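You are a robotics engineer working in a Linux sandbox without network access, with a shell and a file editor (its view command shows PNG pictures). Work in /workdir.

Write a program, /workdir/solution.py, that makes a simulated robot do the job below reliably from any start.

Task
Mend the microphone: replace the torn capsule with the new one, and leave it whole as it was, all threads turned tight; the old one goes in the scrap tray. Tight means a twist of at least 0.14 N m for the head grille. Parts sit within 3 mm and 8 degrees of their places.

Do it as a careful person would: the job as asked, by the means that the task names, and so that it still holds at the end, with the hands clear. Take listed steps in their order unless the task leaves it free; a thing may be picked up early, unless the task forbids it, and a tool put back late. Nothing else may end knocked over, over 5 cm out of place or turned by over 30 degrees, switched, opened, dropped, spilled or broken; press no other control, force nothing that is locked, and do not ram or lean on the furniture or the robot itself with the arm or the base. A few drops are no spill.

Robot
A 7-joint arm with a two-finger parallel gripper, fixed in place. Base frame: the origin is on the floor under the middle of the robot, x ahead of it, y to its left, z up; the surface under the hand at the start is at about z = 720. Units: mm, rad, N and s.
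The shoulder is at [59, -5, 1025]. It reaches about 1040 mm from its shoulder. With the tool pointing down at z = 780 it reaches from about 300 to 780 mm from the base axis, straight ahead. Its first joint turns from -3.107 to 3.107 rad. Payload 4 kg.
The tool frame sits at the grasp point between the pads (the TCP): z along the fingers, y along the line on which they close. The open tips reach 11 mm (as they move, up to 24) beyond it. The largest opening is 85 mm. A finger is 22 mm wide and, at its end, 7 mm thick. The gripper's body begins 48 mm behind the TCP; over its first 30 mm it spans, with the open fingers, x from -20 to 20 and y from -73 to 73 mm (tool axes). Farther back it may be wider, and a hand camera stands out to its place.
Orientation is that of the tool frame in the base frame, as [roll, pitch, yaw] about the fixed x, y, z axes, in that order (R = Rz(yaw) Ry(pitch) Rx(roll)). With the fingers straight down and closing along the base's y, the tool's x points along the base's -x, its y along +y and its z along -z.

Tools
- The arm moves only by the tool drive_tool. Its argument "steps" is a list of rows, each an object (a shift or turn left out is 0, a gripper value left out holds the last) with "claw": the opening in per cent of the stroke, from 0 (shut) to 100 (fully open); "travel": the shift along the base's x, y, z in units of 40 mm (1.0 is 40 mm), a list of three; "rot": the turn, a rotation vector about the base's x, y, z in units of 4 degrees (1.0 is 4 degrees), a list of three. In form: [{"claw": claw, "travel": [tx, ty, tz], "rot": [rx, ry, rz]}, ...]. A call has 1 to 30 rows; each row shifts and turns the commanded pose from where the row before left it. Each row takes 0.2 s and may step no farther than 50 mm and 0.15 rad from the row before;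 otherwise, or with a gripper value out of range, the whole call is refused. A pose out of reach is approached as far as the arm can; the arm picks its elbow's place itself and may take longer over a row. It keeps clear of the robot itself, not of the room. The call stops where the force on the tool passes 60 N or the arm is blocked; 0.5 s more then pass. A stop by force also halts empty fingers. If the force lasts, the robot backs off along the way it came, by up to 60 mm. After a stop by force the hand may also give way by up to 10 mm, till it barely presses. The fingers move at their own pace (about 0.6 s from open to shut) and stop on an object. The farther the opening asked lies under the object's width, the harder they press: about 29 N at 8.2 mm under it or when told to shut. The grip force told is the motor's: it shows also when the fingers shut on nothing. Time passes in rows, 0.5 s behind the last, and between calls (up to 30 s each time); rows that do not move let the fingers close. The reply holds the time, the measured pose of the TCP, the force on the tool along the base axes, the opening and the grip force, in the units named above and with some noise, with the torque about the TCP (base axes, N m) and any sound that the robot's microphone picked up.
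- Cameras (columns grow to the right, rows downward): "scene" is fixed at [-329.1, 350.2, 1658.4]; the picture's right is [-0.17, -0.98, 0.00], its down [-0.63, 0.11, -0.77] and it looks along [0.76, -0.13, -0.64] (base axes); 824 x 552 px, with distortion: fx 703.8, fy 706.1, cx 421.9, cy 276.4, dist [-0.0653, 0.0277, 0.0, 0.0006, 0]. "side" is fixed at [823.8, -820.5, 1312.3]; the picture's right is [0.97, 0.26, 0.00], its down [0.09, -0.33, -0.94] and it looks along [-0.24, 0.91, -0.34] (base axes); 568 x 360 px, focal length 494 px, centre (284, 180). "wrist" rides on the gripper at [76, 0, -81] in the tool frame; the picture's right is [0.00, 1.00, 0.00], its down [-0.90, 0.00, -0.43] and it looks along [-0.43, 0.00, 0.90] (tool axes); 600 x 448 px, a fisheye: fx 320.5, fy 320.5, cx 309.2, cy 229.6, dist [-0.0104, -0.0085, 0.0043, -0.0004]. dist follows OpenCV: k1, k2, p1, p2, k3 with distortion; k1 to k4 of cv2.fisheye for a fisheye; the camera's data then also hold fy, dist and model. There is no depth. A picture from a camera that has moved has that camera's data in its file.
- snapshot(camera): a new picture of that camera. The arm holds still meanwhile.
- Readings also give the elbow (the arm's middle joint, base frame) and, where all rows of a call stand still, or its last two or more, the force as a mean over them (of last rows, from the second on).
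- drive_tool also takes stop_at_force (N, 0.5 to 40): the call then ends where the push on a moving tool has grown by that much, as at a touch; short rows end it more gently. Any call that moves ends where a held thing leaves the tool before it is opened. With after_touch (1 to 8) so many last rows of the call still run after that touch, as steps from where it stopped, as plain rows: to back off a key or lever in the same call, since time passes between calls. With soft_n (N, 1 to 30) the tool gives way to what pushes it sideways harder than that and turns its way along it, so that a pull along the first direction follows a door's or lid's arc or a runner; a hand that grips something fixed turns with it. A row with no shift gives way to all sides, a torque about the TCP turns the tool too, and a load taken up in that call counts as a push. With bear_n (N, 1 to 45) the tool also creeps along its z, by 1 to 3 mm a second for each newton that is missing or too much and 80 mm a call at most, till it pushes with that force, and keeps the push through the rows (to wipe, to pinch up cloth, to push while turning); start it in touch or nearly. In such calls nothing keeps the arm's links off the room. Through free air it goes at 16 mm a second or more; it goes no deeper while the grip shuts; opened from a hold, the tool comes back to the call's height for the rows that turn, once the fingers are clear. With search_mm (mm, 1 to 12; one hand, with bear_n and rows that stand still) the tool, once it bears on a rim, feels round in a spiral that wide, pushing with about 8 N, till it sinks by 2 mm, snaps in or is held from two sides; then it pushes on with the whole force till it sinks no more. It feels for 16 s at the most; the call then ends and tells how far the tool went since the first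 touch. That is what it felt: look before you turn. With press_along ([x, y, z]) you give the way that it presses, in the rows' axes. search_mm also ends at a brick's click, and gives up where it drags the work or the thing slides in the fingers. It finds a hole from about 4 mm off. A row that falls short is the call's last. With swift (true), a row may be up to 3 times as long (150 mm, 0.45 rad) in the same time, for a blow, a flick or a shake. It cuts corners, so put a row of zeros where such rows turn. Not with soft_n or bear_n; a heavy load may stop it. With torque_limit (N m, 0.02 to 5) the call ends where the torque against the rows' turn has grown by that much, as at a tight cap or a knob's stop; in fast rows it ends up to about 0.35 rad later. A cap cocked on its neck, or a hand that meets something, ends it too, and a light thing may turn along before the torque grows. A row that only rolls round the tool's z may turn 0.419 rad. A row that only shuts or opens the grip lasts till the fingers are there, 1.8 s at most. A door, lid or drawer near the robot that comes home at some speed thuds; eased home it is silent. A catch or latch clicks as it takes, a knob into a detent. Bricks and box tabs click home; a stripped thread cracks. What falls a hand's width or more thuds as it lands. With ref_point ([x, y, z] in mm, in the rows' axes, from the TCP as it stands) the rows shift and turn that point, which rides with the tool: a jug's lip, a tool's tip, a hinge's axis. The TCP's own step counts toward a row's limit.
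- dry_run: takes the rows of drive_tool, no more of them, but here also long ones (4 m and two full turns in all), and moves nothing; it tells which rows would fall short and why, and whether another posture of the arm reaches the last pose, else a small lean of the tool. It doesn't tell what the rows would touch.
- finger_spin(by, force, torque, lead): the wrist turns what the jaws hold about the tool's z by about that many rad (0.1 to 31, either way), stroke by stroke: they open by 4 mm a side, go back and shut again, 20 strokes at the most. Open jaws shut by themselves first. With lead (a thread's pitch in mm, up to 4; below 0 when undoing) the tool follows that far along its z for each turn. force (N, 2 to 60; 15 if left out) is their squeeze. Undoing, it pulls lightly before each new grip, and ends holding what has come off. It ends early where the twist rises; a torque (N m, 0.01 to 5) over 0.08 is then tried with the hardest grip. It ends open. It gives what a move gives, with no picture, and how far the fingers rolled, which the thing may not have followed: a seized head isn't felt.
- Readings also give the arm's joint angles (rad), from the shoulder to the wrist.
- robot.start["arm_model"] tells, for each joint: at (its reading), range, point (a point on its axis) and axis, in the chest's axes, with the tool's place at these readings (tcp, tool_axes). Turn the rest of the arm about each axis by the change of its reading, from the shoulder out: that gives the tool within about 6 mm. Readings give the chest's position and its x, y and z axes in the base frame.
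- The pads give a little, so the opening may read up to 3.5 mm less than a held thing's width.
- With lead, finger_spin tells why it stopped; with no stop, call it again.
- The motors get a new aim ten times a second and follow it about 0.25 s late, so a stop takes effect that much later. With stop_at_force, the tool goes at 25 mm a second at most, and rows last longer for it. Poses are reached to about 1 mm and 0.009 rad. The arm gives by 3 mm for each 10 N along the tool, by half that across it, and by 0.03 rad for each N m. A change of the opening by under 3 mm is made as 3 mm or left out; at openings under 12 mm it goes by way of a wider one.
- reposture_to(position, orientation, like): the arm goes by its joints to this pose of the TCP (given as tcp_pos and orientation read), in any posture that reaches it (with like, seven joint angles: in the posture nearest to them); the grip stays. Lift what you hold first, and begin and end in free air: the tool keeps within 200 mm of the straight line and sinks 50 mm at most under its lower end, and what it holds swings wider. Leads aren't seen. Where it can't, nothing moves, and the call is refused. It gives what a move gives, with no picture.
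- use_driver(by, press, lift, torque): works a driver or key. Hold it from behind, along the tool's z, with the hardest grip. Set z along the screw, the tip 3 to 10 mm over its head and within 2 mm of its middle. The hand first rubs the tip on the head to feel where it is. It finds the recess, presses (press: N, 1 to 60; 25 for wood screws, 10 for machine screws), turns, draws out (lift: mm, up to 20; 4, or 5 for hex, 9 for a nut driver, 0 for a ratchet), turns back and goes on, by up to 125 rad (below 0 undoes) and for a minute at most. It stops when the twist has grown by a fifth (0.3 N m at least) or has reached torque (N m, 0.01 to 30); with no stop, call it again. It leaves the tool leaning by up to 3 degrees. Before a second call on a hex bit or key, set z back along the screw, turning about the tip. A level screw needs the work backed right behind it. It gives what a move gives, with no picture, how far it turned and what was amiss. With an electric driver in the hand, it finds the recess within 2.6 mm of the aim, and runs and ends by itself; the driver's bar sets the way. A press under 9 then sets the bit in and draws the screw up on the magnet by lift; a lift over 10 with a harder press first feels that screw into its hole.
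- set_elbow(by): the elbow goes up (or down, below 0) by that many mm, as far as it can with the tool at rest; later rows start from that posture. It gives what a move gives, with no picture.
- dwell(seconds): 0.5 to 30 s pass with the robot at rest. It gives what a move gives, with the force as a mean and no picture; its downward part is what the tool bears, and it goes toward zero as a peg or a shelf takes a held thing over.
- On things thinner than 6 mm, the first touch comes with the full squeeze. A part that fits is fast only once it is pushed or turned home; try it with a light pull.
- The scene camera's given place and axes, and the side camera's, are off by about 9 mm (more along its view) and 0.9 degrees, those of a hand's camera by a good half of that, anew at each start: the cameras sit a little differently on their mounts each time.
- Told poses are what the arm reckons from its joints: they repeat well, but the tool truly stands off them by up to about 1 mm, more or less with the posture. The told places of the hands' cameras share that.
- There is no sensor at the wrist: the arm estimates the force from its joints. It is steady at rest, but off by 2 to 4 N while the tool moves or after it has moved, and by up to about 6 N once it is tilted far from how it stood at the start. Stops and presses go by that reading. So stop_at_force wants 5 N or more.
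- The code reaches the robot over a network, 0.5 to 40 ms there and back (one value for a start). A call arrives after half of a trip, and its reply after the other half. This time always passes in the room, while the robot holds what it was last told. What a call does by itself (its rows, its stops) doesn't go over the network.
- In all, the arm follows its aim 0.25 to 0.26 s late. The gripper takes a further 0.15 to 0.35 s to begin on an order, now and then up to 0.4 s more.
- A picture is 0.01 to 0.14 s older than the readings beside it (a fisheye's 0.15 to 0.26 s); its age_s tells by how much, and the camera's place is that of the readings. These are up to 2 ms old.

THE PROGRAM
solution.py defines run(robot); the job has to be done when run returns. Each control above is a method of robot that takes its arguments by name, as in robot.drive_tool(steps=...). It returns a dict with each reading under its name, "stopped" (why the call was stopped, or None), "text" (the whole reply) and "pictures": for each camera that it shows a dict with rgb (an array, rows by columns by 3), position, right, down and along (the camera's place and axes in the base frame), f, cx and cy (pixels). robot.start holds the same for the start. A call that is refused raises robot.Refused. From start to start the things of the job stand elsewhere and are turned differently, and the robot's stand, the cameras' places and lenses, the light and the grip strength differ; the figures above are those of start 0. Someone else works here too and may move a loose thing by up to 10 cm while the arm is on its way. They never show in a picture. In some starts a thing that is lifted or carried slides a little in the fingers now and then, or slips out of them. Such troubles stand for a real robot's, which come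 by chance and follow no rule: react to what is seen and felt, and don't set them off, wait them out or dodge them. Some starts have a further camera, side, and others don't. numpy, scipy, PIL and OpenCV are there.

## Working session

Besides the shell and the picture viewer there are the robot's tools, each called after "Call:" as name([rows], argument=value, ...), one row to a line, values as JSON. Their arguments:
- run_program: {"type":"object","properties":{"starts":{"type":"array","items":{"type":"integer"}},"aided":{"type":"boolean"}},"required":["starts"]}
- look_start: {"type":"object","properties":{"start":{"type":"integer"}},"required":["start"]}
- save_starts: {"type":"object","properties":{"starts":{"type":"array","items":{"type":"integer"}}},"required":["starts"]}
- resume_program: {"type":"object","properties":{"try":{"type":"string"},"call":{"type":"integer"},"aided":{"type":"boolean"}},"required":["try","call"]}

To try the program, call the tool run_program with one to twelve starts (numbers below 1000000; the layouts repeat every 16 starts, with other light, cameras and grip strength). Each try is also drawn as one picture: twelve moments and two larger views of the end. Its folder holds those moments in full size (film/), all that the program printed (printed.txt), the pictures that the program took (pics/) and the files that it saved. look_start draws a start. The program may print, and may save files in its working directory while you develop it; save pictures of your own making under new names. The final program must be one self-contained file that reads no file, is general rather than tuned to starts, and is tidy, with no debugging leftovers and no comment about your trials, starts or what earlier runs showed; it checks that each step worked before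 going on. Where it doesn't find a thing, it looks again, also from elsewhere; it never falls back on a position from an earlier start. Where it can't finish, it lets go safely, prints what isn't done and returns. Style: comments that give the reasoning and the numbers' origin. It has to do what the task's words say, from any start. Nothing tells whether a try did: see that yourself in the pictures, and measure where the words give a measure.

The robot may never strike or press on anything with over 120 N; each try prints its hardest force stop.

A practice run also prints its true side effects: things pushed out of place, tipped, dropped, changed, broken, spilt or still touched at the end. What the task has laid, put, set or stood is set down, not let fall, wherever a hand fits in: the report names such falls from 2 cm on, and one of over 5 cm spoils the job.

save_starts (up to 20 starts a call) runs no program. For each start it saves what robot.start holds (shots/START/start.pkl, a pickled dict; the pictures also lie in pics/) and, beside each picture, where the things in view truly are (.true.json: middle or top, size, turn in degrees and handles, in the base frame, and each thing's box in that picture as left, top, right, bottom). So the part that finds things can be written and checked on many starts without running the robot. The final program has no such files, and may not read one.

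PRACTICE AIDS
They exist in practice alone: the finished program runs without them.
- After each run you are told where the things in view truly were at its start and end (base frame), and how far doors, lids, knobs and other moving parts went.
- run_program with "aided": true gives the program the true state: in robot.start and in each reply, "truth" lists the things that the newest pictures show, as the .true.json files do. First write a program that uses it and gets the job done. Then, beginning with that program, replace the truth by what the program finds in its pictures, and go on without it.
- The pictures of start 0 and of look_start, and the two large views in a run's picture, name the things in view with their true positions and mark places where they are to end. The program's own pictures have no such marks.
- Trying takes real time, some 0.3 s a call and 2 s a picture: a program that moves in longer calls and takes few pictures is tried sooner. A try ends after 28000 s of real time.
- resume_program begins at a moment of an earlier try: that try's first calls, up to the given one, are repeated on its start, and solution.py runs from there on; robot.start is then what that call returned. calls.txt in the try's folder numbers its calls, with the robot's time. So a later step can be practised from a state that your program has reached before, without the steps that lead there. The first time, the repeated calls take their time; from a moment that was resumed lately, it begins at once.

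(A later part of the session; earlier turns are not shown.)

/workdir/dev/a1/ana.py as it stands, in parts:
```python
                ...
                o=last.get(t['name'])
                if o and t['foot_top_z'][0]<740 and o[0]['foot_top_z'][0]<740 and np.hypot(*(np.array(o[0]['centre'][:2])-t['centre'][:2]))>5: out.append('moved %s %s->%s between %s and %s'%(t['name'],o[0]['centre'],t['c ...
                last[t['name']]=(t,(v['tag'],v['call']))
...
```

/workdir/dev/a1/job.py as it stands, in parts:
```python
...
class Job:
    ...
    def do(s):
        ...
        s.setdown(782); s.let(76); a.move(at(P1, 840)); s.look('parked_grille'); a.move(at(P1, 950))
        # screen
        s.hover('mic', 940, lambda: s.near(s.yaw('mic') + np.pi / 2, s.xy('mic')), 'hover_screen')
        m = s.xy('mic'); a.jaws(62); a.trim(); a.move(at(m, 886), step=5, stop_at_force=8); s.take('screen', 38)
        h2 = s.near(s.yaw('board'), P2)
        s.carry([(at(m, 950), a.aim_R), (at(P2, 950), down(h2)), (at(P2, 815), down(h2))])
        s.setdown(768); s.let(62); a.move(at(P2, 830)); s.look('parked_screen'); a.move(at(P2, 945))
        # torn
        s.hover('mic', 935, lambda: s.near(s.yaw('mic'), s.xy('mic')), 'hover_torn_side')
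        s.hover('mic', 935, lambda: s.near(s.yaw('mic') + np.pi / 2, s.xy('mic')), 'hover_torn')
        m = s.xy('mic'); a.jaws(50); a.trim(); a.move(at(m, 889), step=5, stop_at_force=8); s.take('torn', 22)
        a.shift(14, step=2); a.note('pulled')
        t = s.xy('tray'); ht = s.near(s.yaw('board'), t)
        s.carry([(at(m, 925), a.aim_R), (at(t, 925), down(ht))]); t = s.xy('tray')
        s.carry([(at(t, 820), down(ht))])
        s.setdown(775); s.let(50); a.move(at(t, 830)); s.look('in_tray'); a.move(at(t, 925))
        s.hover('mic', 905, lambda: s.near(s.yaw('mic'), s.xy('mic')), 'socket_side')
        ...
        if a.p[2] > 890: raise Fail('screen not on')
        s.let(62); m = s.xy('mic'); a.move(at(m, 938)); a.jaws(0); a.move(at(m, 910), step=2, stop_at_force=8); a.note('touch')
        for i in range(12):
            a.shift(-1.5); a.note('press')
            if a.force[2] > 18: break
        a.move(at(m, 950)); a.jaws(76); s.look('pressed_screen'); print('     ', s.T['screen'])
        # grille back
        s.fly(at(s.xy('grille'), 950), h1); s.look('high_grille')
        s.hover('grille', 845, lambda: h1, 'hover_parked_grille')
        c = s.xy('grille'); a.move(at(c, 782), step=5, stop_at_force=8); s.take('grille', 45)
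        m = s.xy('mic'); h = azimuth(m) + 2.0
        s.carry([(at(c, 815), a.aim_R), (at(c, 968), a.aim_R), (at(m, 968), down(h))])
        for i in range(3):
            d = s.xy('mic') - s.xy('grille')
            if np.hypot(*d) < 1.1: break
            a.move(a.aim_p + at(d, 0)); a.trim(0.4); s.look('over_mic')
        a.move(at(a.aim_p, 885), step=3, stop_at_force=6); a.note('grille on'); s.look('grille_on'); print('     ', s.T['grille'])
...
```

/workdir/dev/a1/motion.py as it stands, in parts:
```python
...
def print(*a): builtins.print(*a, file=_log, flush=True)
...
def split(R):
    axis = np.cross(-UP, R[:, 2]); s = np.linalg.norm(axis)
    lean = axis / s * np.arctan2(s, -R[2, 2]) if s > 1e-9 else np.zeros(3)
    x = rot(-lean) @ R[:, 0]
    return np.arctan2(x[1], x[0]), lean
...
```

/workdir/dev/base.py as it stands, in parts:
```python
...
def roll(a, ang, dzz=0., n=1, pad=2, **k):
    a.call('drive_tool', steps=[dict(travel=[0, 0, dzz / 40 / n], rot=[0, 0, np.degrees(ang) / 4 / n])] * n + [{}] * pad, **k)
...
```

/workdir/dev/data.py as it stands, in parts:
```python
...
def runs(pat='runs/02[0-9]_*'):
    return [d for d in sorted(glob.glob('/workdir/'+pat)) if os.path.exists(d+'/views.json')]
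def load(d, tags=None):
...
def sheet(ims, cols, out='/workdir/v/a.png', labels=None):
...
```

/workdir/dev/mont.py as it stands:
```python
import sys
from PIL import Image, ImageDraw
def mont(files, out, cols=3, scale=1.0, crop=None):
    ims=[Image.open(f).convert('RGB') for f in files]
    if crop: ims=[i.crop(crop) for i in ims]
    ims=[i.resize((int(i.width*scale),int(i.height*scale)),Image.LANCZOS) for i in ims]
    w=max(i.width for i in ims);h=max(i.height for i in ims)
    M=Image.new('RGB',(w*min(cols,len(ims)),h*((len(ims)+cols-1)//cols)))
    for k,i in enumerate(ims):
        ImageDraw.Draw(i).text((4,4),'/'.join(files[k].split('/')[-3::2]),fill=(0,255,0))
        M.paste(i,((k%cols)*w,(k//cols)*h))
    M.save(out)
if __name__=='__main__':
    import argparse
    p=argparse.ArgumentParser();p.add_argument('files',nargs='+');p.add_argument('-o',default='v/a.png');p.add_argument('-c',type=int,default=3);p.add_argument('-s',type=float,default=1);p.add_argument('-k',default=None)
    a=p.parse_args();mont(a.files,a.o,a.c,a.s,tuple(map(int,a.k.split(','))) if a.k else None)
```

View /workdir/v/a.png

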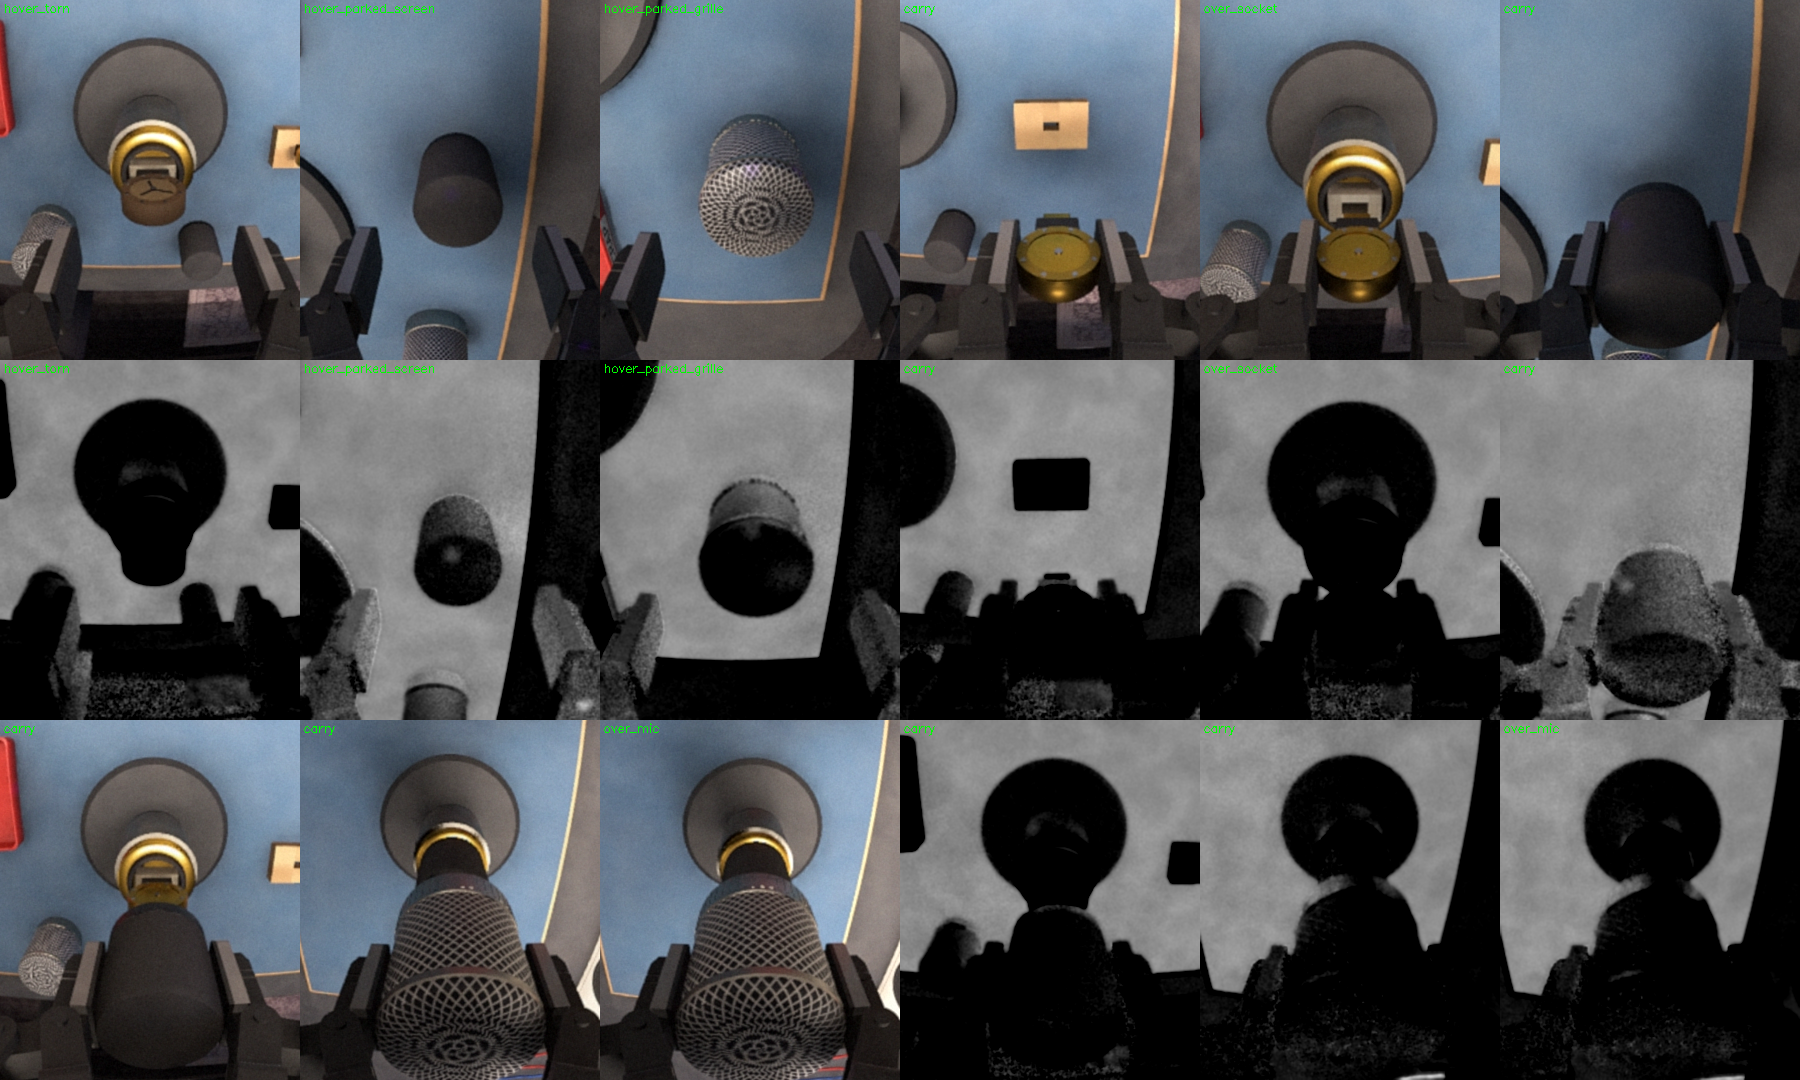

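```bash
mkdir -p /workdir/dev/b; cd /workdir/dev/b; cat > v0.py <<'EOF'
import cv2
import numpy as np
from scipy.optimize import least_squares
from scipy.spatial.transform import Rotation

BOARD_Z = 732.
BOARD_BLUE = 1.75

def rot(v): return Rotation.from_rotvec(v).as_matrix()
def pose(p=(0, 0, 0), R=np.eye(3)):
    T = np.eye(4); T[:3, :3], T[:3, 3] = R, p
    return T
def small(x): return pose(x[:3], rot(x[3:6]))
def standing(x, z=BOARD_Z): return pose([x[0], x[1], z], rot([0, 0, x[2] if len(x) > 2 else 0.]))
def apply(T, P): return P @ T[:3, :3].T + T[:3, 3]
def ring(r, z, n=48):
    a = np.arange(n) * 2 * np.pi / n
    return np.c_[r * np.cos(a), r * np.sin(a), np.full(n, z)]
def lathe(*profile): return np.vstack([ring(r, z) for r, z in profile])
def box(w, d, *levels): return np.array([[x * w / 2, y * d / 2, z] for x in (-1, 1) for y in (-1, 1) for z in levels], float)

class View:
    def __init__(self, pic):
        self.pic = pic
        self.told = np.linalg.inv(pose(pic['position'], np.c_[pic['right'], pic['down'], pic['along']]))
        self.rgb = cv2.GaussianBlur(pic['rgb'].astype(np.float32), (0, 0), 0.7)
        r, b = self.rgb[..., 0], self.rgb[..., 2]
        board = (b > 1.25 * r + 5) & (b > 60)
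        neutral = np.median(b[board] / (r[board] + 1)) / BOARD_BLUE if board.sum() > 2000 else 1.
        self.ratio = neutral * BOARD_BLUE
        blue = b - neutral * r
        self.blue = blue / (np.median(blue[board]) if board.sum() > 2000 else 60.)
        self.hue = blue / (b + 12) / (1 - 1 / BOARD_BLUE)
    def project(self, P):
        pic = self.pic
        k = pic.get('dist', np.zeros(5))
        side = np.hypot(P[..., 0], P[..., 1]) + 1e-9
        if pic.get('model') == 'fisheye':
            t = np.arctan2(side, P[..., 2]); t = np.minimum(t, 1.5)
            out = t * (1 + k[0] * t**2 + k[1] * t**4 + k[2] * t**6 + k[3] * t**8)
        else:
            t = np.minimum(side / np.maximum(P[..., 2], 1e-6), 2.)
            out = t * (1 + k[0] * t**2 + k[1] * t**4)
        return P[..., :2] * (out / side)[..., None] * [pic['f'], pic.get('fy', pic['f'])] + [pic['cx'], pic['cy']]
    def sample(self, image, uv):
        uv = uv.astype(np.float32)
        return cv2.remap(image, uv[..., 0], uv[..., 1], cv2.INTER_LINEAR, borderValue=(np.nan,) * 4)

def outline(view, T, parts, spacing=3.):
    eye = np.linalg.inv(T)[:3, 3]
    flat = lambda P: ((P - eye)[:, :2] / np.maximum(eye[2] - P[:, 2:], 1.)).astype(np.float32)
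    hulls = [V[cv2.convexHull(flat(V), returnPoints=False)[:, 0]] for V in parts]
    points, tangents = [], []
    for H in hulls:
        loop = np.vstack([H, H[:1]])
        run = np.r_[0, np.cumsum(np.linalg.norm(np.diff(view.project(apply(T, loop)), axis=0), axis=1) + 1e-6)]
        s = np.arange(spacing / 2, run[-1], spacing)
        i = np.searchsorted(run, s) - 1
        d = loop[i + 1] - loop[i]
        P = loop[i] + d * ((s - run[i]) / (run[i + 1] - run[i]))[:, None]
        free = np.ones(len(P), bool)
        for other in hulls:
            if other is not H:
                a = flat(other); e = np.roll(a, -1, 0) - a; q = flat(P)[:, None] - a
                free &= ((e[:, 0] * q[..., 1] - e[:, 1] * q[..., 0]) < 0).any(1)
        points.append(P[free]); tangents.append(d[free] / np.linalg.norm(d[free], axis=1, keepdims=True))
    P, D = np.vstack(points), np.vstack(tangents)
    uv = view.project(apply(T, P))
    t = view.project(apply(T, P + 0.1 * D)) - uv
    n = np.c_[-t[:, 1], t[:, 0]] / (np.linalg.norm(t, axis=1, keepdims=True) + 1e-9)
    return P, uv, n

def match(view, uv, n, reach, side=1):
    s = np.arange(-reach - 3, reach + 3.1, 0.5)
    line = uv[:, None] + side * n[:, None] * s[:, None]
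    if side:
        blue, hue = view.sample(view.blue, line), view.sample(view.hue, line)
        g = (blue[:, 8:-4] - blue[:, 4:-8]); gate = hue[:, 12:] > 0.6
    s = s[6:-6]
    g = np.nan_to_num(g)
    peak = np.zeros_like(gate); peak[:, 1:-1] = (g[:, 1:-1] >= g[:, :-2]) & (g[:, 1:-1] > g[:, 2:])
    score = np.where(peak & gate, np.minimum(g, 0.5) * (1 - 0.6 * (s / reach)**2), 0)
    i = np.clip(score.argmax(1), 1, len(s) - 2); k = np.arange(len(uv))
    ok = score[k, i] > 0.08
    bend = np.minimum(g[k, i - 1] - 2 * g[k, i] + g[k, i + 1], -1e-6)
    off = s[i] + 0.25 * (g[k, i - 1] - g[k, i + 1]) / bend
    return side * off, ok

def fit(model, x0, spread, reaches=(10, 5, 3, 2.5), dbg=None):
    x0 = np.array(x0, float); x = x0; spread = np.array(spread, float)
    for reach in reaches:
        seen = []; total = 0
        for view, T, parts, side in model(x):
            P, uv, n = outline(view, T, parts)
            off, ok = match(view, uv, n, reach, side)
            seen.append((P[ok], (uv + n * off[:, None])[ok], n[ok])); total += len(P)
        def errors(x):
            return np.concatenate([((m[0].project(apply(m[1], P)) - q) * n).sum(1) for m, (P, q, n) in zip(model(x), seen)])
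        scale = reach / 5
        def res(u):
            e = errors(x0 + u * spread) / scale
            return np.r_[np.sign(e) * np.sqrt(np.log1p(e * e)) * 0.5, u]
        x = x0 + spread * least_squares(res, (x - x0) / spread, diff_step=None, max_nfev=12).x
    e = errors(x)
    if dbg is not None: dbg.update(seen=seen, e=e)
    return x, (np.abs(e) < 1).sum() / max(total, 1)
EOF
cat > t1.py <<'EOF'
import sys,time; sys.path.insert(0,'/workdir/dev')
from data import *
from v0 import *
np.set_printoptions(precision=2,suppress=True,linewidth=200)
for d in runs()[:29:3]:
    V=load(d,['survey']); W=[View(v['pic']) for v in V]
    b=V[1]['T']['board']; m=V[1]['T']['mic']
    x0=np.r_[np.zeros(6),b['centre'][:2],np.radians(b['yaw']),1,1]
    def model(x):
        return [(w, small(x)@w.told@standing(x[6:9])@np.diag([x[9],x[10],1,1]),[box(510,310,0)],-1) for w in W]
    t=time.time(); dbg={}
    x,s=fit(model,x0,[5,5,5,.01,.01,.01,10,10,.03,.02,.02],(16,8,4,2.5,2.5),dbg)
    print(d[-12:],x[:3],np.degrees(x[3:6]),x[6:8]-x0[6:8],round(np.degrees(x[8]-x0[8]),2),x[9:]*[510,310],round(s,2),np.median(abs(dbg['e'])).round(2),round(time.time()-t,1),round(W[1].ratio,2))
EOF
python3 t1.py
```

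```text
s/020_start1 [0. 0. 0.] [0. 0. 0.] [0. 0.] 0.0 [510. 310.] 0.0 nan 0.1 1.75
s/023_start2 [ 0.34 -4.2   4.39] [0.04 0.14 0.07] [1.71 0.85] 0.16 [501.17 304.68] 0.72 0.15 0.4 1.36
s/023_start7 [-2.3   7.95 -6.49] [0.41 0.02 0.12] [-0.22 -0.83] 0.48 [520.84 316.69] 0.74 0.15 0.4 1.41
/024_start10 [ 1.33  0.97 -1.08] [ 0.43 -0.29 -0.16] [-0.6  -0.56] -0.86 [511.14 310.81] 0.73 0.12 0.5 1.31
/024_start13 [0. 0. 0.] [0. 0. 0.] [0. 0.] 0.0 [510. 310.] 0.0 nan 0.1 1.75
/024_start16 [-3.84 -5.74 -0.87] [ 0.8  -0.1  -0.08] [ 0.07 -0.49] -0.14 [509.57 309.66] 0.72 0.1 0.4 1.29
/025_start18 [-1.83 -3.69  3.84] [0.62 0.12 0.35] [0.38 1.01] 0.22 [503.91 306.23] 0.72 0.12 0.4 1.33
/025_start21 [-0.87 -1.21  0.65] [ 0.4  -0.34 -0.04] [-0.94 -1.14] -0.27 [508.35 309.14] 0.71 0.11 0.2 1.4
/025_start24 [-2.63 -4.21  1.68] [ 0.08  0.09 -0.1 ] [-0.47  2.11] -0.06 [506.89 308.06] 0.71 0.11 0.2 1.32
/025_start27 [-0.69  5.15  4.25] [ 0.99 -0.11 -0.08] [0.6  0.29] -0.0 [505.58 307.42] 0.73 0.11 0.3 1.36
numpy/_core/fromnumeric.py:3860: RuntimeWarning: Mean of empty slice.
  return _methods._mean(a, axis=axis, dtype=dtype,
numpy/_core/_methods.py:144: RuntimeWarning: invalid value encountered in scalar divide
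  ret = ret.dtype.type(ret / rcount)
```

```bash
cd /workdir/dev/b; cat > t2.py <<'EOF'
import sys,time,warnings; sys.path.insert(0,'/workdir/dev'); warnings.simplefilter('ignore')
from data import *
from v0 import *
np.set_printoptions(precision=2,suppress=True,linewidth=200)
rows=[]
for d in runs():
    V=load(d,['survey']); v=V[1]; b=v['T']['board']; B=standing([*b['centre'][:2],np.radians(b['yaw'])])
    c=json.load(open(d+'/pics/000_scene.json')); c={k:(np.array(x) if isinstance(x,list) else x) for k,x in c.items()}; c['rgb']=np.array(Image.open(d+'/pics/000_scene.png').convert('RGB'))
    out=[]
    for pic in (v['pic'],c):
        w=View(pic)
        def col(P): return np.nanmedian(w.sample(w.rgb,w.project(apply(w.told@B,np.array(P,float)))[None])[0],0)
        bo=col([[x,y,0] for x in range(-200,201,20) for y in (-120,-80)]); ta=col([[x,y,-12] for x in (-300,300) for y in range(-150,100,20)])
        out+=[*bo,bo[2]/bo[0],bo[1]/bo[0],ta[2]/ta[0],bo[2]/bo[0]/(ta[2]/ta[0])]
    rows.append(out)
rows=np.array(rows); print(np.nanmin(rows,0),np.nanmedian(rows,0),np.nanmax(rows,0),sep='\n')
for tag in ('hover_parked_screen','hover_torn','over_socket','hover_new'):
    o=[]
    for d in runs():
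        V=load(d,[tag])
        if not V: continue
        v=V[0]; w=View(v['pic']); b=v['T'].get('board')
        if not b: continue
        B=standing([*b['centre'][:2],np.radians(b['yaw'])])
        C=w.sample(w.rgb,w.project(apply(w.told@B,np.array([[x,y,0] for x in range(-240,241,10) for y in range(-140,141,10)],float)))[None])[0]
        r=C[:,2]/C[:,0]; r=r[np.isfinite(r)]; o.append(np.percentile(r,[50,75,90]))
    print(tag,np.min(o,0),np.median(o,0),np.max(o,0))
EOF
python3 t2.py; cd /workdir; python3 dev/mont.py $(for i in 1 13 16 19 21 26; do ls runs/02*_start$i/pics/000_scene.png | tail -1; done) -c 3 -s 0.6
```

```text
[ 80.1   94.14 105.34   1.19   1.08   0.77   1.36  69.85  83.54  97.82   1.2    1.1    0.76   1.39]
[ 91.88 106.3  123.9    1.36   1.18   0.88   1.56  92.09 109.8  126.42   1.4    1.19   0.89   1.59]
[116.06 138.79 166.     1.52   1.23   0.96   1.64 140.06 158.67 182.62   1.59   1.28   1.02   1.66]
hover_parked_screen [1.06 1.17 1.2 ] [1.29 1.37 1.4 ] [1.43 1.49 1.57]
hover_torn [1.17 1.2  1.22] [1.34 1.38 1.41] [1.48 1.52 1.55]
over_socket [1.15 1.19 1.21] [1.33 1.37 1.4 ] [1.45 1.5  1.53]
hover_new [1.15 1.19 1.23] [1.32 1.38 1.43] [1.44 1.5  1.56]
```

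View /workdir/v/a.png

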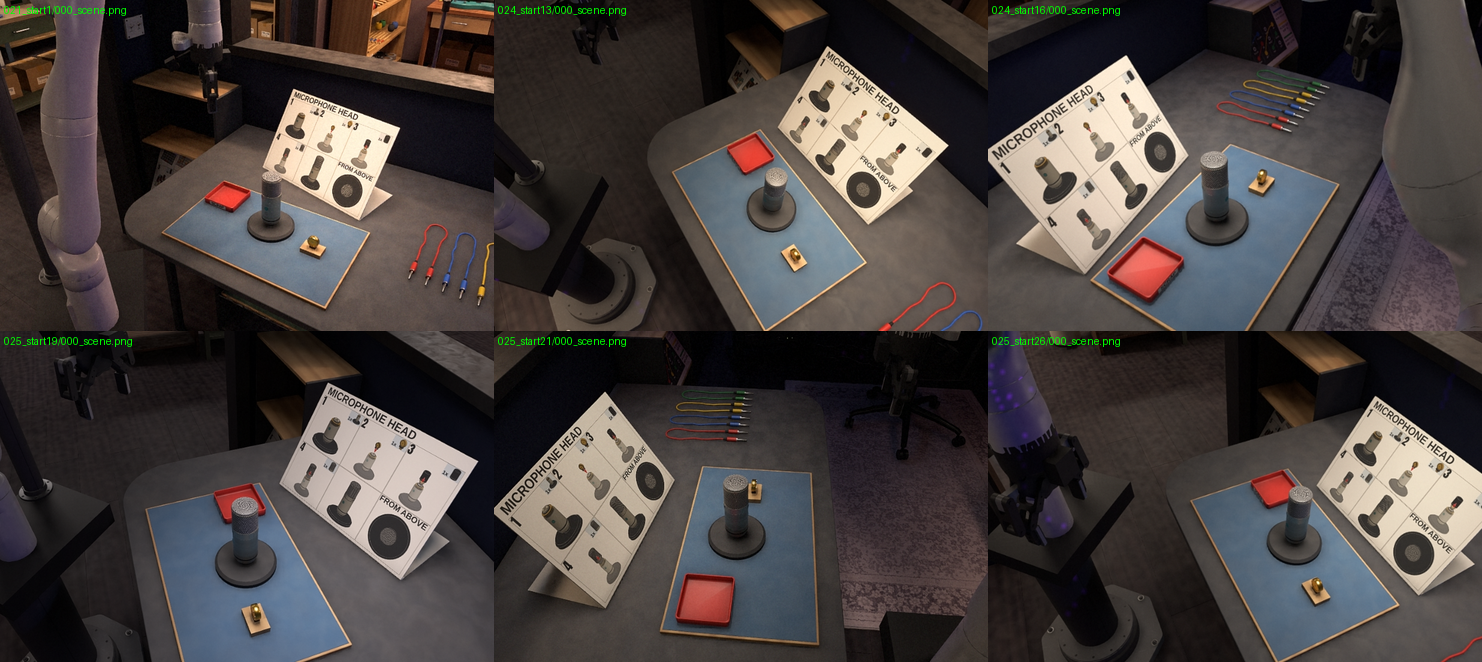

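```bash
cd /workdir/dev/b; python3 - <<'EOF'
s=open('v0.py').read()
s=s.replace("BOARD_BLUE = 1.75","BOARD_BLUE = 1.56")
s=s.replace("""        r, b = self.rgb[..., 0], self.rgb[..., 2]
        board = (b > 1.25 * r + 5) & (b > 60)
""","""        r, g, b = cv2.split(self.rgb)
        board = (g > 1.03 * r) & (b > 1.03 * g) & (b > 60)
""").replace("(r[board] + 1)","r[board].clip(1)").replace("blue / (b + 12) / (1 - 1 / BOARD_BLUE)","blue / (b + 6) / (1 - 1 / BOARD_BLUE)").replace("else 1.\n","else 0.88\n").replace("else 60.)","else 45.)")
open('v0.py','w').write(s)
EOF
cat > common.py <<'EOF'
import sys,time,warnings,pickle; sys.path.insert(0,'/workdir/dev'); warnings.simplefilter('ignore')
from data import *
from v0 import *
np.set_printoptions(precision=2,suppress=True,linewidth=200)
def calib(d):
    f=d+'/cal.pkl'
    if os.path.exists(f): return pickle.load(open(f,'rb'))
    V=load(d,['survey']); W=[View(v['pic']) for v in V]
    b=V[1]['T']['board']
    x0=np.r_[np.zeros(6),b['centre'][:2],np.radians(b['yaw'])]
    model=lambda x:[(w, small(x)@w.told@standing(x[6:9]),[box(510,310,0)],-1) for w in W]
    dbg={}
    x,s=fit(model,x0,[5,5,5,.01,.01,.01,10,10,.03],(16,8,4,2.5,2.5),dbg)
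    pickle.dump((x,s,np.median(abs(dbg['e']))),open(f,'wb')); return calib(d)
def views(d,tags=None):
    x=calib(d)[0]; V=load(d,tags)
    for v in V:
        v['w']=View(v['pic']); v['C']=small(x)@v['w'].told
    return V
def draw(v,items,crop=None,k=3,dbg=None):
    im=cv2.resize(v['pic']['rgb'],None,fx=k,fy=k,interpolation=cv2.INTER_CUBIC)
    for T,parts in items:
        P,uv,n=outline(v['w'],T,parts)
        for u in uv: cv2.circle(im,tuple(np.round((u+.5)*k-.5).astype(int)),1,(0,255,0),-1)
    if dbg is not None:
        for u in dbg[1]: cv2.circle(im,tuple(np.round((u+.5)*k-.5).astype(int)),1,(255,0,255),-1)
    if crop:
        if crop is True: crop=(*(uv.mean(0)-75).astype(int),150,150)
        x,y,w,h=[int(max(c,0))*k for c in crop]; im=im[y:y+h,x:x+w]
    return im
EOF
cat > t3.py <<'EOF'
from common import *
O=[]
for d in runs():
    x,s,e=calib(d); V=views(d,['survey','hover_grille','hover_screen','parked_grille','hover_new_high','high_grille','high_screen','socket','socket_side'])
    b=V[1]['T']['board']; m=V[1]['T']['mic']
    def model(y): return [(v['w'],v['C']@standing(y[:2]),[lathe((y[2],0),(y[2],y[3])),lathe((30,10),(30,180 if v['tag'] in('survey','hover_grille') else 170))],1) for v in V if v['tag']!='parked_grille']
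    def base_only(y): return [(v['w'],v['C']@standing(y[:2]),[lathe((y[2],0),(y[2],y[3]))],1) for v in V if v['tag']!='parked_grille']
    dbg={}
    y,s2=fit(base_only,[*m['centre'][:2],70,10],[3,3,3,10],(6,4,2.5,2.5),dbg)
    O.append(np.r_[x[:3],np.degrees(x[3:6]),x[6:8]-b['centre'][:2],np.degrees(x[8])-b['yaw'],s,e,y[:2]-m['centre'][:2],y[2:],s2,np.median(abs(dbg['e']))])
O=np.array(O); print(O[::3]); print(O.mean(0)); print(O.std(0))
EOF
rm -f /workdir/runs/*/cal.pkl; time python3 t3.py
```

```text
[[  1.97   1.78  -8.26   0.05   0.42   0.17  -1.85   1.11  -0.32   0.73   0.14  -0.45   0.07  70.    10.     0.66   0.37]
 [  0.4   -5.48  10.41   0.06   0.13   0.09   1.16   0.47   0.19   0.72   0.14   1.     0.85  70.    10.     0.78   0.21]
 [ -2.3    9.43 -13.53   0.41   0.03   0.12   0.19  -0.37   0.48   0.74   0.14  -0.06   0.14  70.    10.     0.7    0.32]
 [  1.39   1.22  -1.96   0.44  -0.29  -0.17  -0.53  -0.48  -0.86   0.73   0.11  -0.06  -0.29  70.    10.     0.77   0.19]
 [  4.09  -1.93   0.74   0.32  -0.06  -0.03   1.16   0.09   0.3    0.7    0.16   1.1    0.1   70.    10.     0.71   0.36]
 [ -3.85  -5.83  -0.51   0.81  -0.1   -0.08   0.05  -0.52  -0.15   0.72   0.1    0.23  -0.08  70.    10.     0.68   0.28]
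 [ -1.89  -4.6    7.97   0.63   0.13   0.33   0.     0.76   0.21   0.72   0.12   0.07   1.08  70.    10.     0.76   0.3 ]
 [ -0.91  -1.37   1.63   0.41  -0.33  -0.04  -1.02  -1.09  -0.28   0.71   0.1   -0.62  -0.91  70.    10.     0.74   0.33]
 [ -2.68  -4.66   3.82   0.1    0.09  -0.1   -0.6    1.99  -0.06   0.71   0.1   -0.24   2.05  70.    10.     0.68   0.35]
 [ -0.7    4.49   7.17   1.    -0.12  -0.08   0.39   0.14  -0.     0.73   0.1    0.53   0.6   70.    10.     0.76   0.26]]
[-1.21 -0.43  0.9   0.28 -0.13 -0.05 -0.07  0.3  -0.04  0.73  0.12  0.09  0.4  70.   10.    0.73  0.31]
[2.77 4.27 5.95 0.3  0.24 0.14 0.91 0.74 0.3  0.01 0.02 0.69 0.68 0.   0.   0.04 0.06]
real	0m30.405s
user	0m37.899s
sys	0m2.230s
```

```bash
cd /workdir/dev/b; cat > t4.py <<'EOF'
from common import *
O=[]
for d in runs()[::3]:
    x,s,e=calib(d); V=views(d,['survey','hover_grille','hover_screen','parked_grille','parked_screen','hover_new_high','hover_new','in_tray','high_grille','high_screen','socket','socket_side'])
    m=V[1]['T']['mic']
    S=lambda a,b,c:np.diag([a,b,c,1])
    def model(y):
        return [(v['w'],small(y)@v['w'].told@standing(y[6:9])@S(y[9],y[10],1),[box(510,310,0)],-1) for v in V]+[(v['w'],small(y)@v['w'].told@standing(y[11:13])@S(y[13],y[13],y[14]),[lathe((70,0),(70,10))],1) for v in V]
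    dbg={}
    y,s2=fit(model,[*x,1,1,*m['centre'][:2],1,1],[5,5,5,.01,.01,.01,10,10,.03,.02,.02,3,3,.02,.5],(6,4,2.5,2.5),dbg)
    O.append(np.r_[y[:3]-x[:3],np.degrees(y[3:6]-x[3:6]),y[9]*510,y[10]*310,y[11:13]-m['centre'][:2],y[13]*70,y[14]*10,s2,np.median(abs(dbg['e']))])
O=np.array(O); print(O); print(O.mean(0)); print(O.std(0))
EOF
time python3 t4.py
```

```text
[[  0.99   0.22  -1.52  -0.04  -0.23   0.36 508.43 308.49  -0.34   0.19  69.77  10.71   0.58   0.3 ]
 [ -0.38  -0.61  -0.19  -0.04   0.09  -0.11 510.22 310.17   0.87   0.68  69.78  11.23   0.59   0.21]
 [ -0.63  -0.34  -0.42  -0.02   0.2   -0.4  509.78 310.    -0.11   0.04  69.8   11.     0.58   0.2 ]
 [ -0.01   0.23   0.65   0.04   0.01  -0.02 510.66 310.57   0.    -0.36  70.    11.19   0.72   0.12]
 [ -0.5    0.24  -1.37   0.01   0.13  -0.26 508.6  309.26   1.1    0.07  69.79  10.43   0.57   0.22]
 [  0.31   0.59  -1.45   0.05  -0.11   0.19 508.62 309.05   0.18  -0.12  69.6   10.66   0.57   0.2 ]
 [  1.23  -0.48  -0.74  -0.09  -0.12  -0.12 509.88 309.78  -0.01   1.25  69.84  10.97   0.57   0.23]
 [  0.03  -0.36  -0.59  -0.05  -0.07   0.22 509.55 309.89  -0.77  -0.96  69.84  10.86   0.56   0.19]
 [  0.09  -0.48  -1.19  -0.07  -0.07   0.18 509.4  309.36  -0.35   1.8   69.57  11.26   0.58   0.19]
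 [ -0.04  -0.05  -1.21  -0.03  -0.01   0.08 508.68 309.21   0.4    0.51  69.72  10.56   0.6    0.17]]
[  0.11  -0.1   -0.8   -0.02  -0.02   0.01 509.38 309.58   0.1    0.31  69.77  10.89   0.59   0.2 ]
[0.57 0.38 0.65 0.04 0.12 0.22 0.73 0.58 0.54 0.75 0.11 0.28 0.04 0.04]
real	0m30.724s
user	0m50.490s
sys	0m1.724s
```

```bash
cd /workdir/dev/b; sed -i 's/box(510,310,0)/box(509.5,309.5,0)/' common.py; rm -f /workdir/runs/*/cal.pkl; cat > t5.py <<'EOF'
from common import *
d='/workdir/runs/025_start23'
V=views(d); tags=[v['tag'] for v in V]; ims=[]
def xy(v,n): return v['T'][n]['centre'][:2]
G=[lathe((27.5,0),(27.5,73))]; S=[lathe((21,0),(21,53))]
for tag,n,sh in (('hover_parked_grille','grille',G),('hover_parked_screen','screen',S),('hover_new','grille',G),('in_tray','grille',G)):
    v=V[tags.index(tag)]
    if n not in v['T']: continue
    y,s=fit(lambda y:[(v['w'],v['C']@standing(y),sh,1)],xy(v,n),[3,3]); print(tag,y-xy(v,n),s)
    ims.append(draw(v,[(v['C']@standing(y),sh)],True,4))
v=V[tags.index('hover_screen')]; m,_=fit(lambda y:[(v['w'],v['C']@standing(y),[lathe((69.8,0),(69.8,11))],1)],xy(v,'mic'),[3,3]); yaw=np.radians(v['T']['mic']['yaw'])
M=standing([*m,yaw])
for tag in ('socket','socket_side'):
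    v=V[tags.index(tag)]
    ims.append(draw(v,[(v['C']@M,[box(13,6,126)]),(v['C']@M,[ring(24,118)]),(v['C']@M,[box(26,16,126)])],True,4))
sheet(ims,3)
EOF
python3 t5.py
```

```text
hover_parked_grille [ 2.25 -1.72] 0.3958333333333333
hover_parked_screen [ 2.49 -0.89] 0.6403508771929824
hover_new [-0.51  0.93] 0.4186046511627907
in_tray [ 1.16 -0.78] 0.37209302325581395
```

View /workdir/v/a.png

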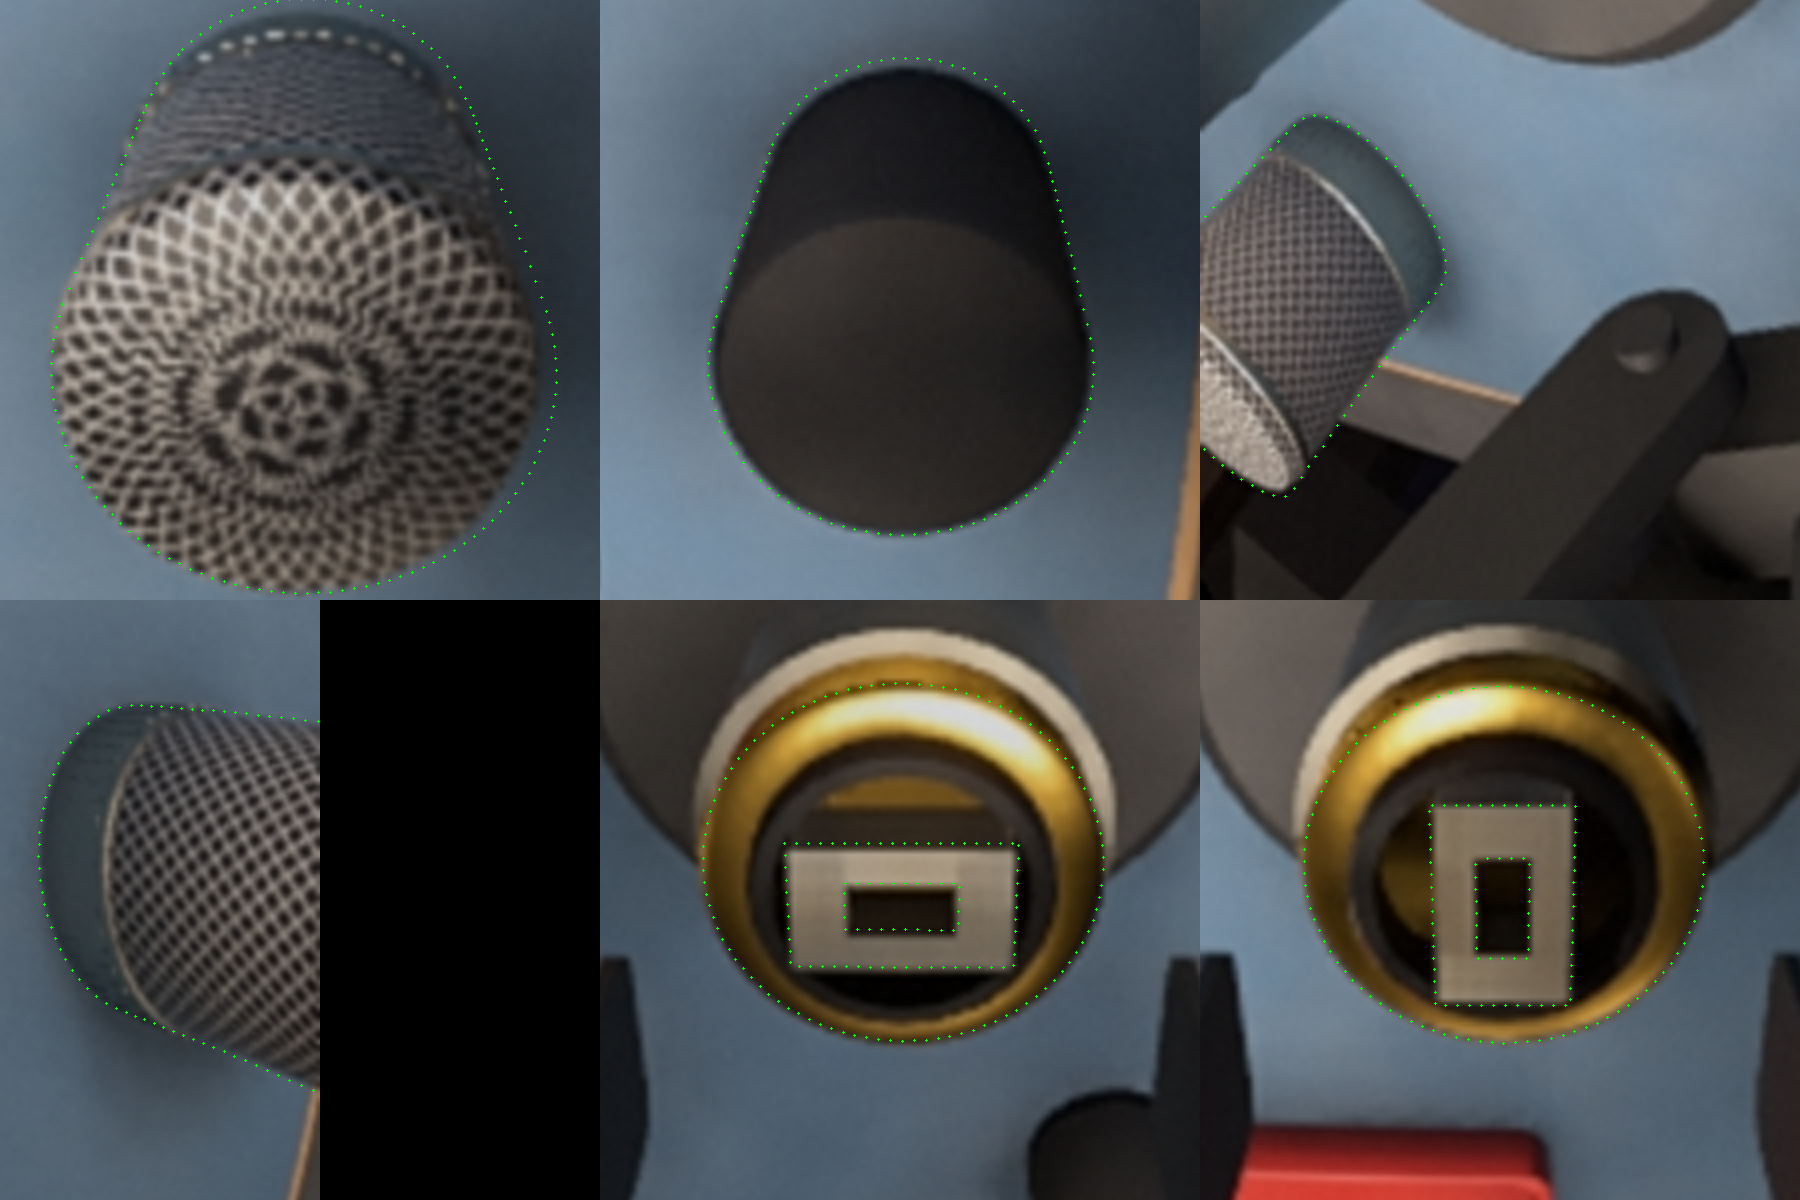

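```bash
cd /workdir/dev/b; cat > shapefit.py <<'EOF'
from common import *
from scipy.spatial import cKDTree
def shape_fit(groups, make, th0, sth, iters=4, side=1, reach0=4):
    """groups: list of (views, place(y,v)->T, y0, spread). make(th)->parts. Edge points are matched, then distance to the dense outline is minimised."""
    th=np.array(th0,float); Y=[np.array(g[2],float) for g in groups]
    for it in range(iters):
        A=[];b=[]; nt=len(th); ny=sum(len(y) for y in Y); o=nt; reach=reach0 if it<2 else 2.5
        for gi,(V,place,y0,sp) in enumerate(groups):
            y=Y[gi]
            for v in V:
                P,uv,n=outline(v['w'],place(y,v),make(th)); off,ok=match(v['w'],uv,n,reach,side)
                if ok.sum()<5: continue
                q=(uv+n*off[:,None])[ok]
                def dist(th,y):
                    P,u,m=outline(v['w'],place(y,v),make(th),0.7); i=cKDTree(u).query(q)[1]; return ((u[i]-q)*m[i]).sum(1)
                e=dist(th,y); J=np.zeros((len(e),nt+ny))
                for k in range(nt): J[:,k]=(dist(th+np.eye(nt)[k]*.2,y)-e)/.2
                for k in range(len(y)): h=sp[k]*.03; J[:,o+k]=(dist(th,y+np.eye(len(y))[k]*h)-e)/h
                w=1/np.sqrt(1+(e/.6)**2); A.append(J*w[:,None]); b.append(e*w)
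            o+=len(y)
        e=np.concatenate(b)
        sig=np.r_[sth,np.concatenate([g[3] for g in groups])]
        cur=np.r_[th-th0,np.concatenate([y-g[2] for y,g in zip(Y,groups)])]
        dx=np.linalg.lstsq(np.vstack(A+[np.diag(1/sig)]),-np.r_[e,cur/sig],rcond=None)[0]
        th=th+dx[:nt]; o=nt
        for gi in range(len(Y)): Y[gi]=Y[gi]+dx[o:o+len(Y[gi])]; o+=len(Y[gi])
        print(it,th,'med',np.median(abs(e)).round(3),len(e))
    return th,Y
EOF
cat > t6.py <<'EOF'
from shapefit import *
GG=[];GS=[]
for d in runs()[1::4]:
    V=views(d,['parked_grille','hover_parked_grille','high_grille','parked_screen','hover_parked_screen','high_screen','hover_new','in_tray','hover_new_high','hover_torn_side','socket_side'])
    g=[v for v in V if 'grille' in v['T'] and v['T']['grille']['foot_top_z'][0]==732]
    GG.append((g,lambda y,v:v['C']@standing(y),g[0]['T']['grille']['centre'][:2],[3,3]))
    g=[v for v in V if 'screen' in v['T'] and v['T']['screen']['foot_top_z'][0]==732]
    g=[v for v in g if np.abs(np.subtract(v['T']['screen']['centre'],g[0]['T']['screen']['centre'])).max()<2]
    GS.append((g,lambda y,v:v['C']@standing(y),g[0]['T']['screen']['centre'][:2],[3,3]))
mk=lambda t:[lathe((t[0],0),(t[0],t[1])),lathe((t[2],5),(t[2],60)),lathe((t[3],t[4]),(t[3],t[5]),(t[6],73))]
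th,Y=shape_fit(GG,mk,[27,14,26,26.7,62,66,15],[1,3,1,1,3,3,6]); print(np.array([y-g[2] for y,g in zip(Y,GG)]).T)
mk2=lambda t:[lathe((t[0],0),(t[1],t[2]),(t[3],53))]
th2,Y2=shape_fit(GS,mk2,[21,21,50,10],[1,1,3,8]); print(np.array([y-g[2] for y,g in zip(Y2,GS)]).T)
ims=[]
for G,YY,sh in ((GG,Y,mk(th)),(GS,Y2,mk2(th2))):
    for v in G[2][0]:
        if v['tag'] in ('hover_parked_grille' if G is GG else 'hover_parked_screen','hover_new','in_tray'): ims.append(draw(v,[(v['C']@standing(YY[2]),sh)],True,3))
sheet(ims,3)
EOF
time python3 t6.py
```

```text
Traceback (most recent call last):
  File "/workdir/dev/b/t6.py", line 6, in <module>
    GG.append((g,lambda y,v:v['C']@standing(y),g[0]['T']['grille']['centre'][:2],[3,3]))
                                               ~^^^
IndexError: list index out of range

real	0m2.722s
user	0m3.027s
sys	0m0.737s
```

View /workdir/v/a.png

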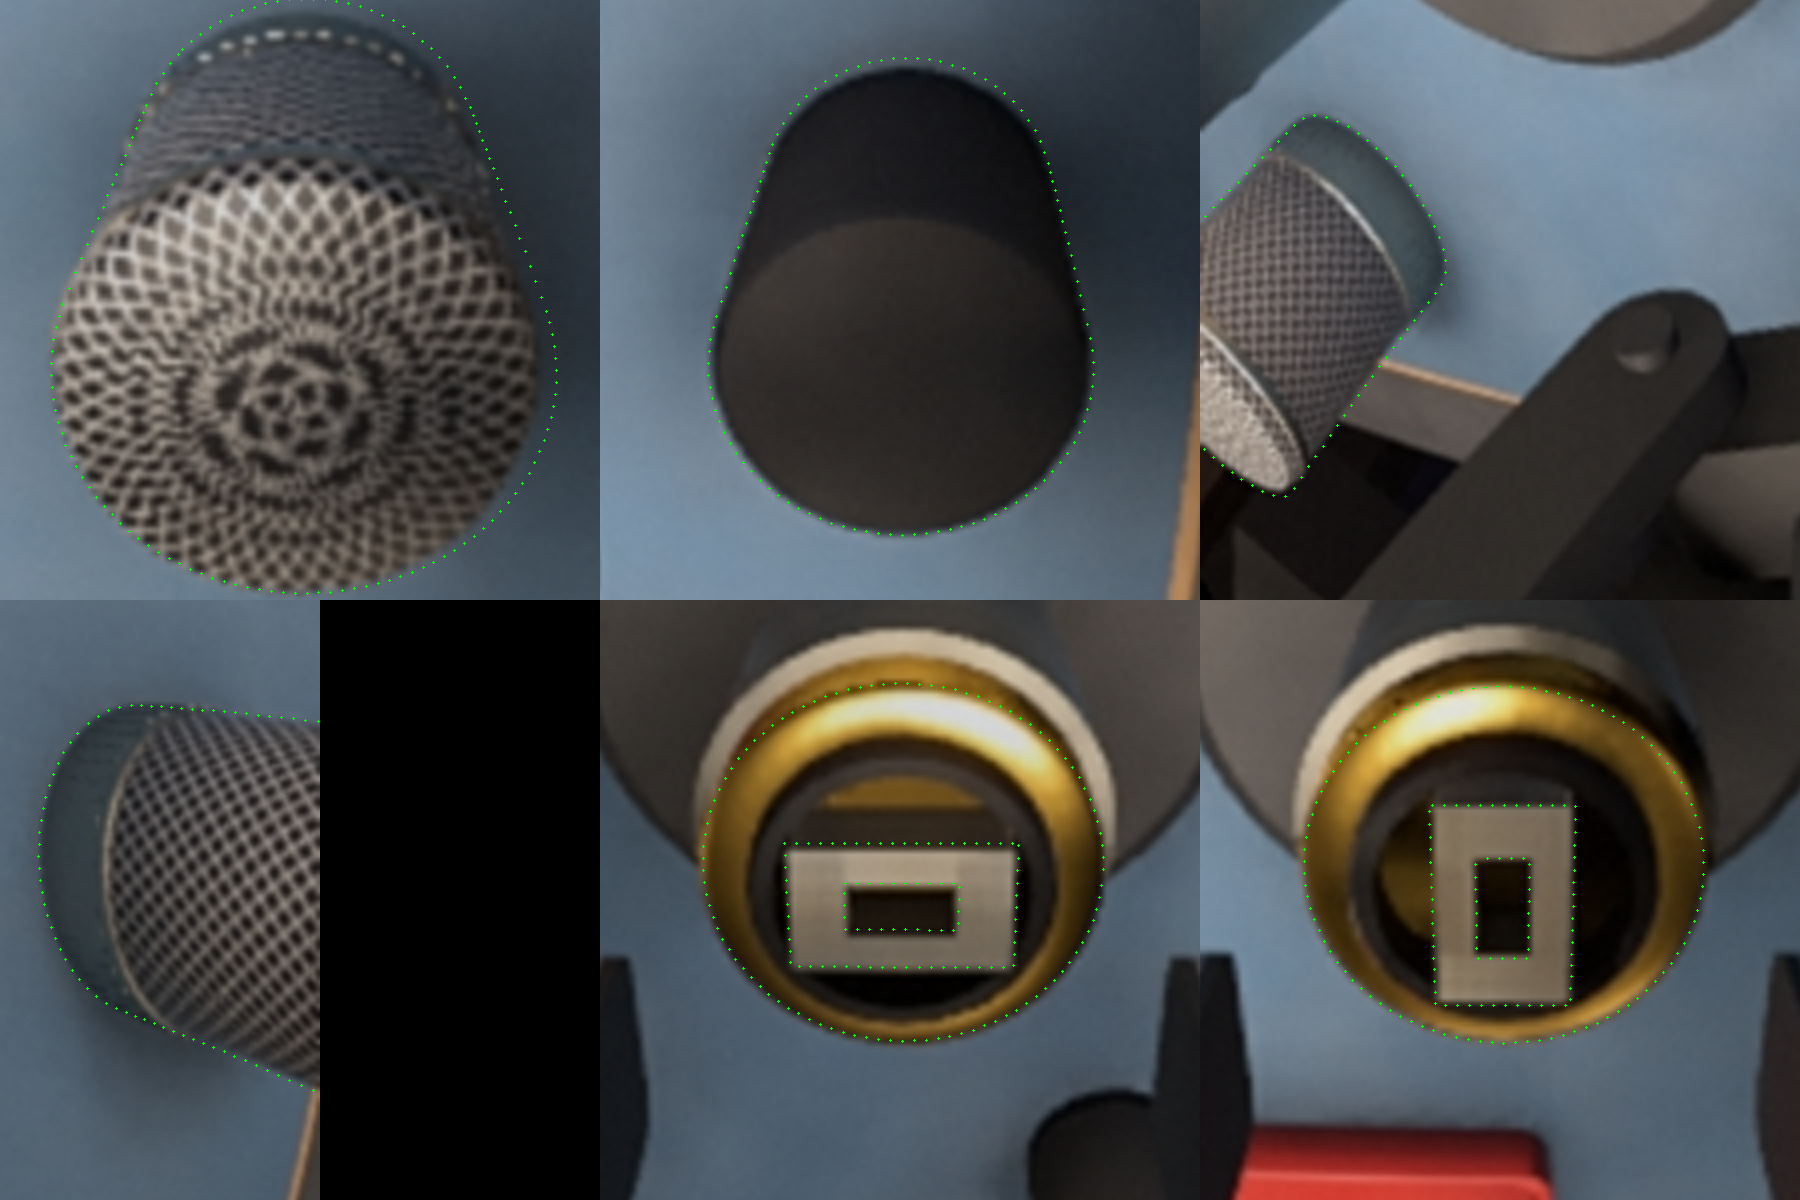

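```bash
cd /workdir/dev/b; cat >> common.py <<'EOF'
def full(pat='runs/02[0-9]_*'): return [d for d in runs(pat) if 'DONE' in open(d+('/log.txt' if os.path.exists(d+'/log.txt') else '/printed.txt')).read()]
EOF
sed -i 's/runs()\[1::4\]/full()[1::3]/' t6.py; rm -f /workdir/v/a.png; time python3 t6.py
```

```text
0 [27.05 15.75 26.39 27.17 61.98 67.49 13.11] med 0.516 4909
1 [27.04 17.31 26.61 27.32 61.98 68.72 15.  ] med 0.493 5497
2 [27.02 18.22 26.73 27.39 62.2  69.16 15.  ] med 0.446 5268
3 [27.01 18.82 26.8  27.38 62.1  69.66 15.  ] med 0.441 5541
[[-0.2   0.02 -0.02  1.22  0.89  0.06  1.5   0.56]
 [ 0.3   0.05  0.63  0.08  0.29  0.67  0.02  0.08]]
0 [20.84 21.04 50.62 10.  ] med 0.47 3161
1 [20.82 21.04 50.78 10.  ] med 0.343 3175
2 [20.81 21.05 50.84 10.  ] med 0.327 3166
3 [20.8  21.05 50.87 10.  ] med 0.328 3167
[[-0.02 -0.2  -0.32  0.73 -0.05  0.5   1.72  1.1 ]
 [ 0.57  0.18 -0.19 -0.33 -0.37  0.71 -0.2   0.06]]
real	0m22.673s
user	0m21.349s
sys	0m4.317s
```

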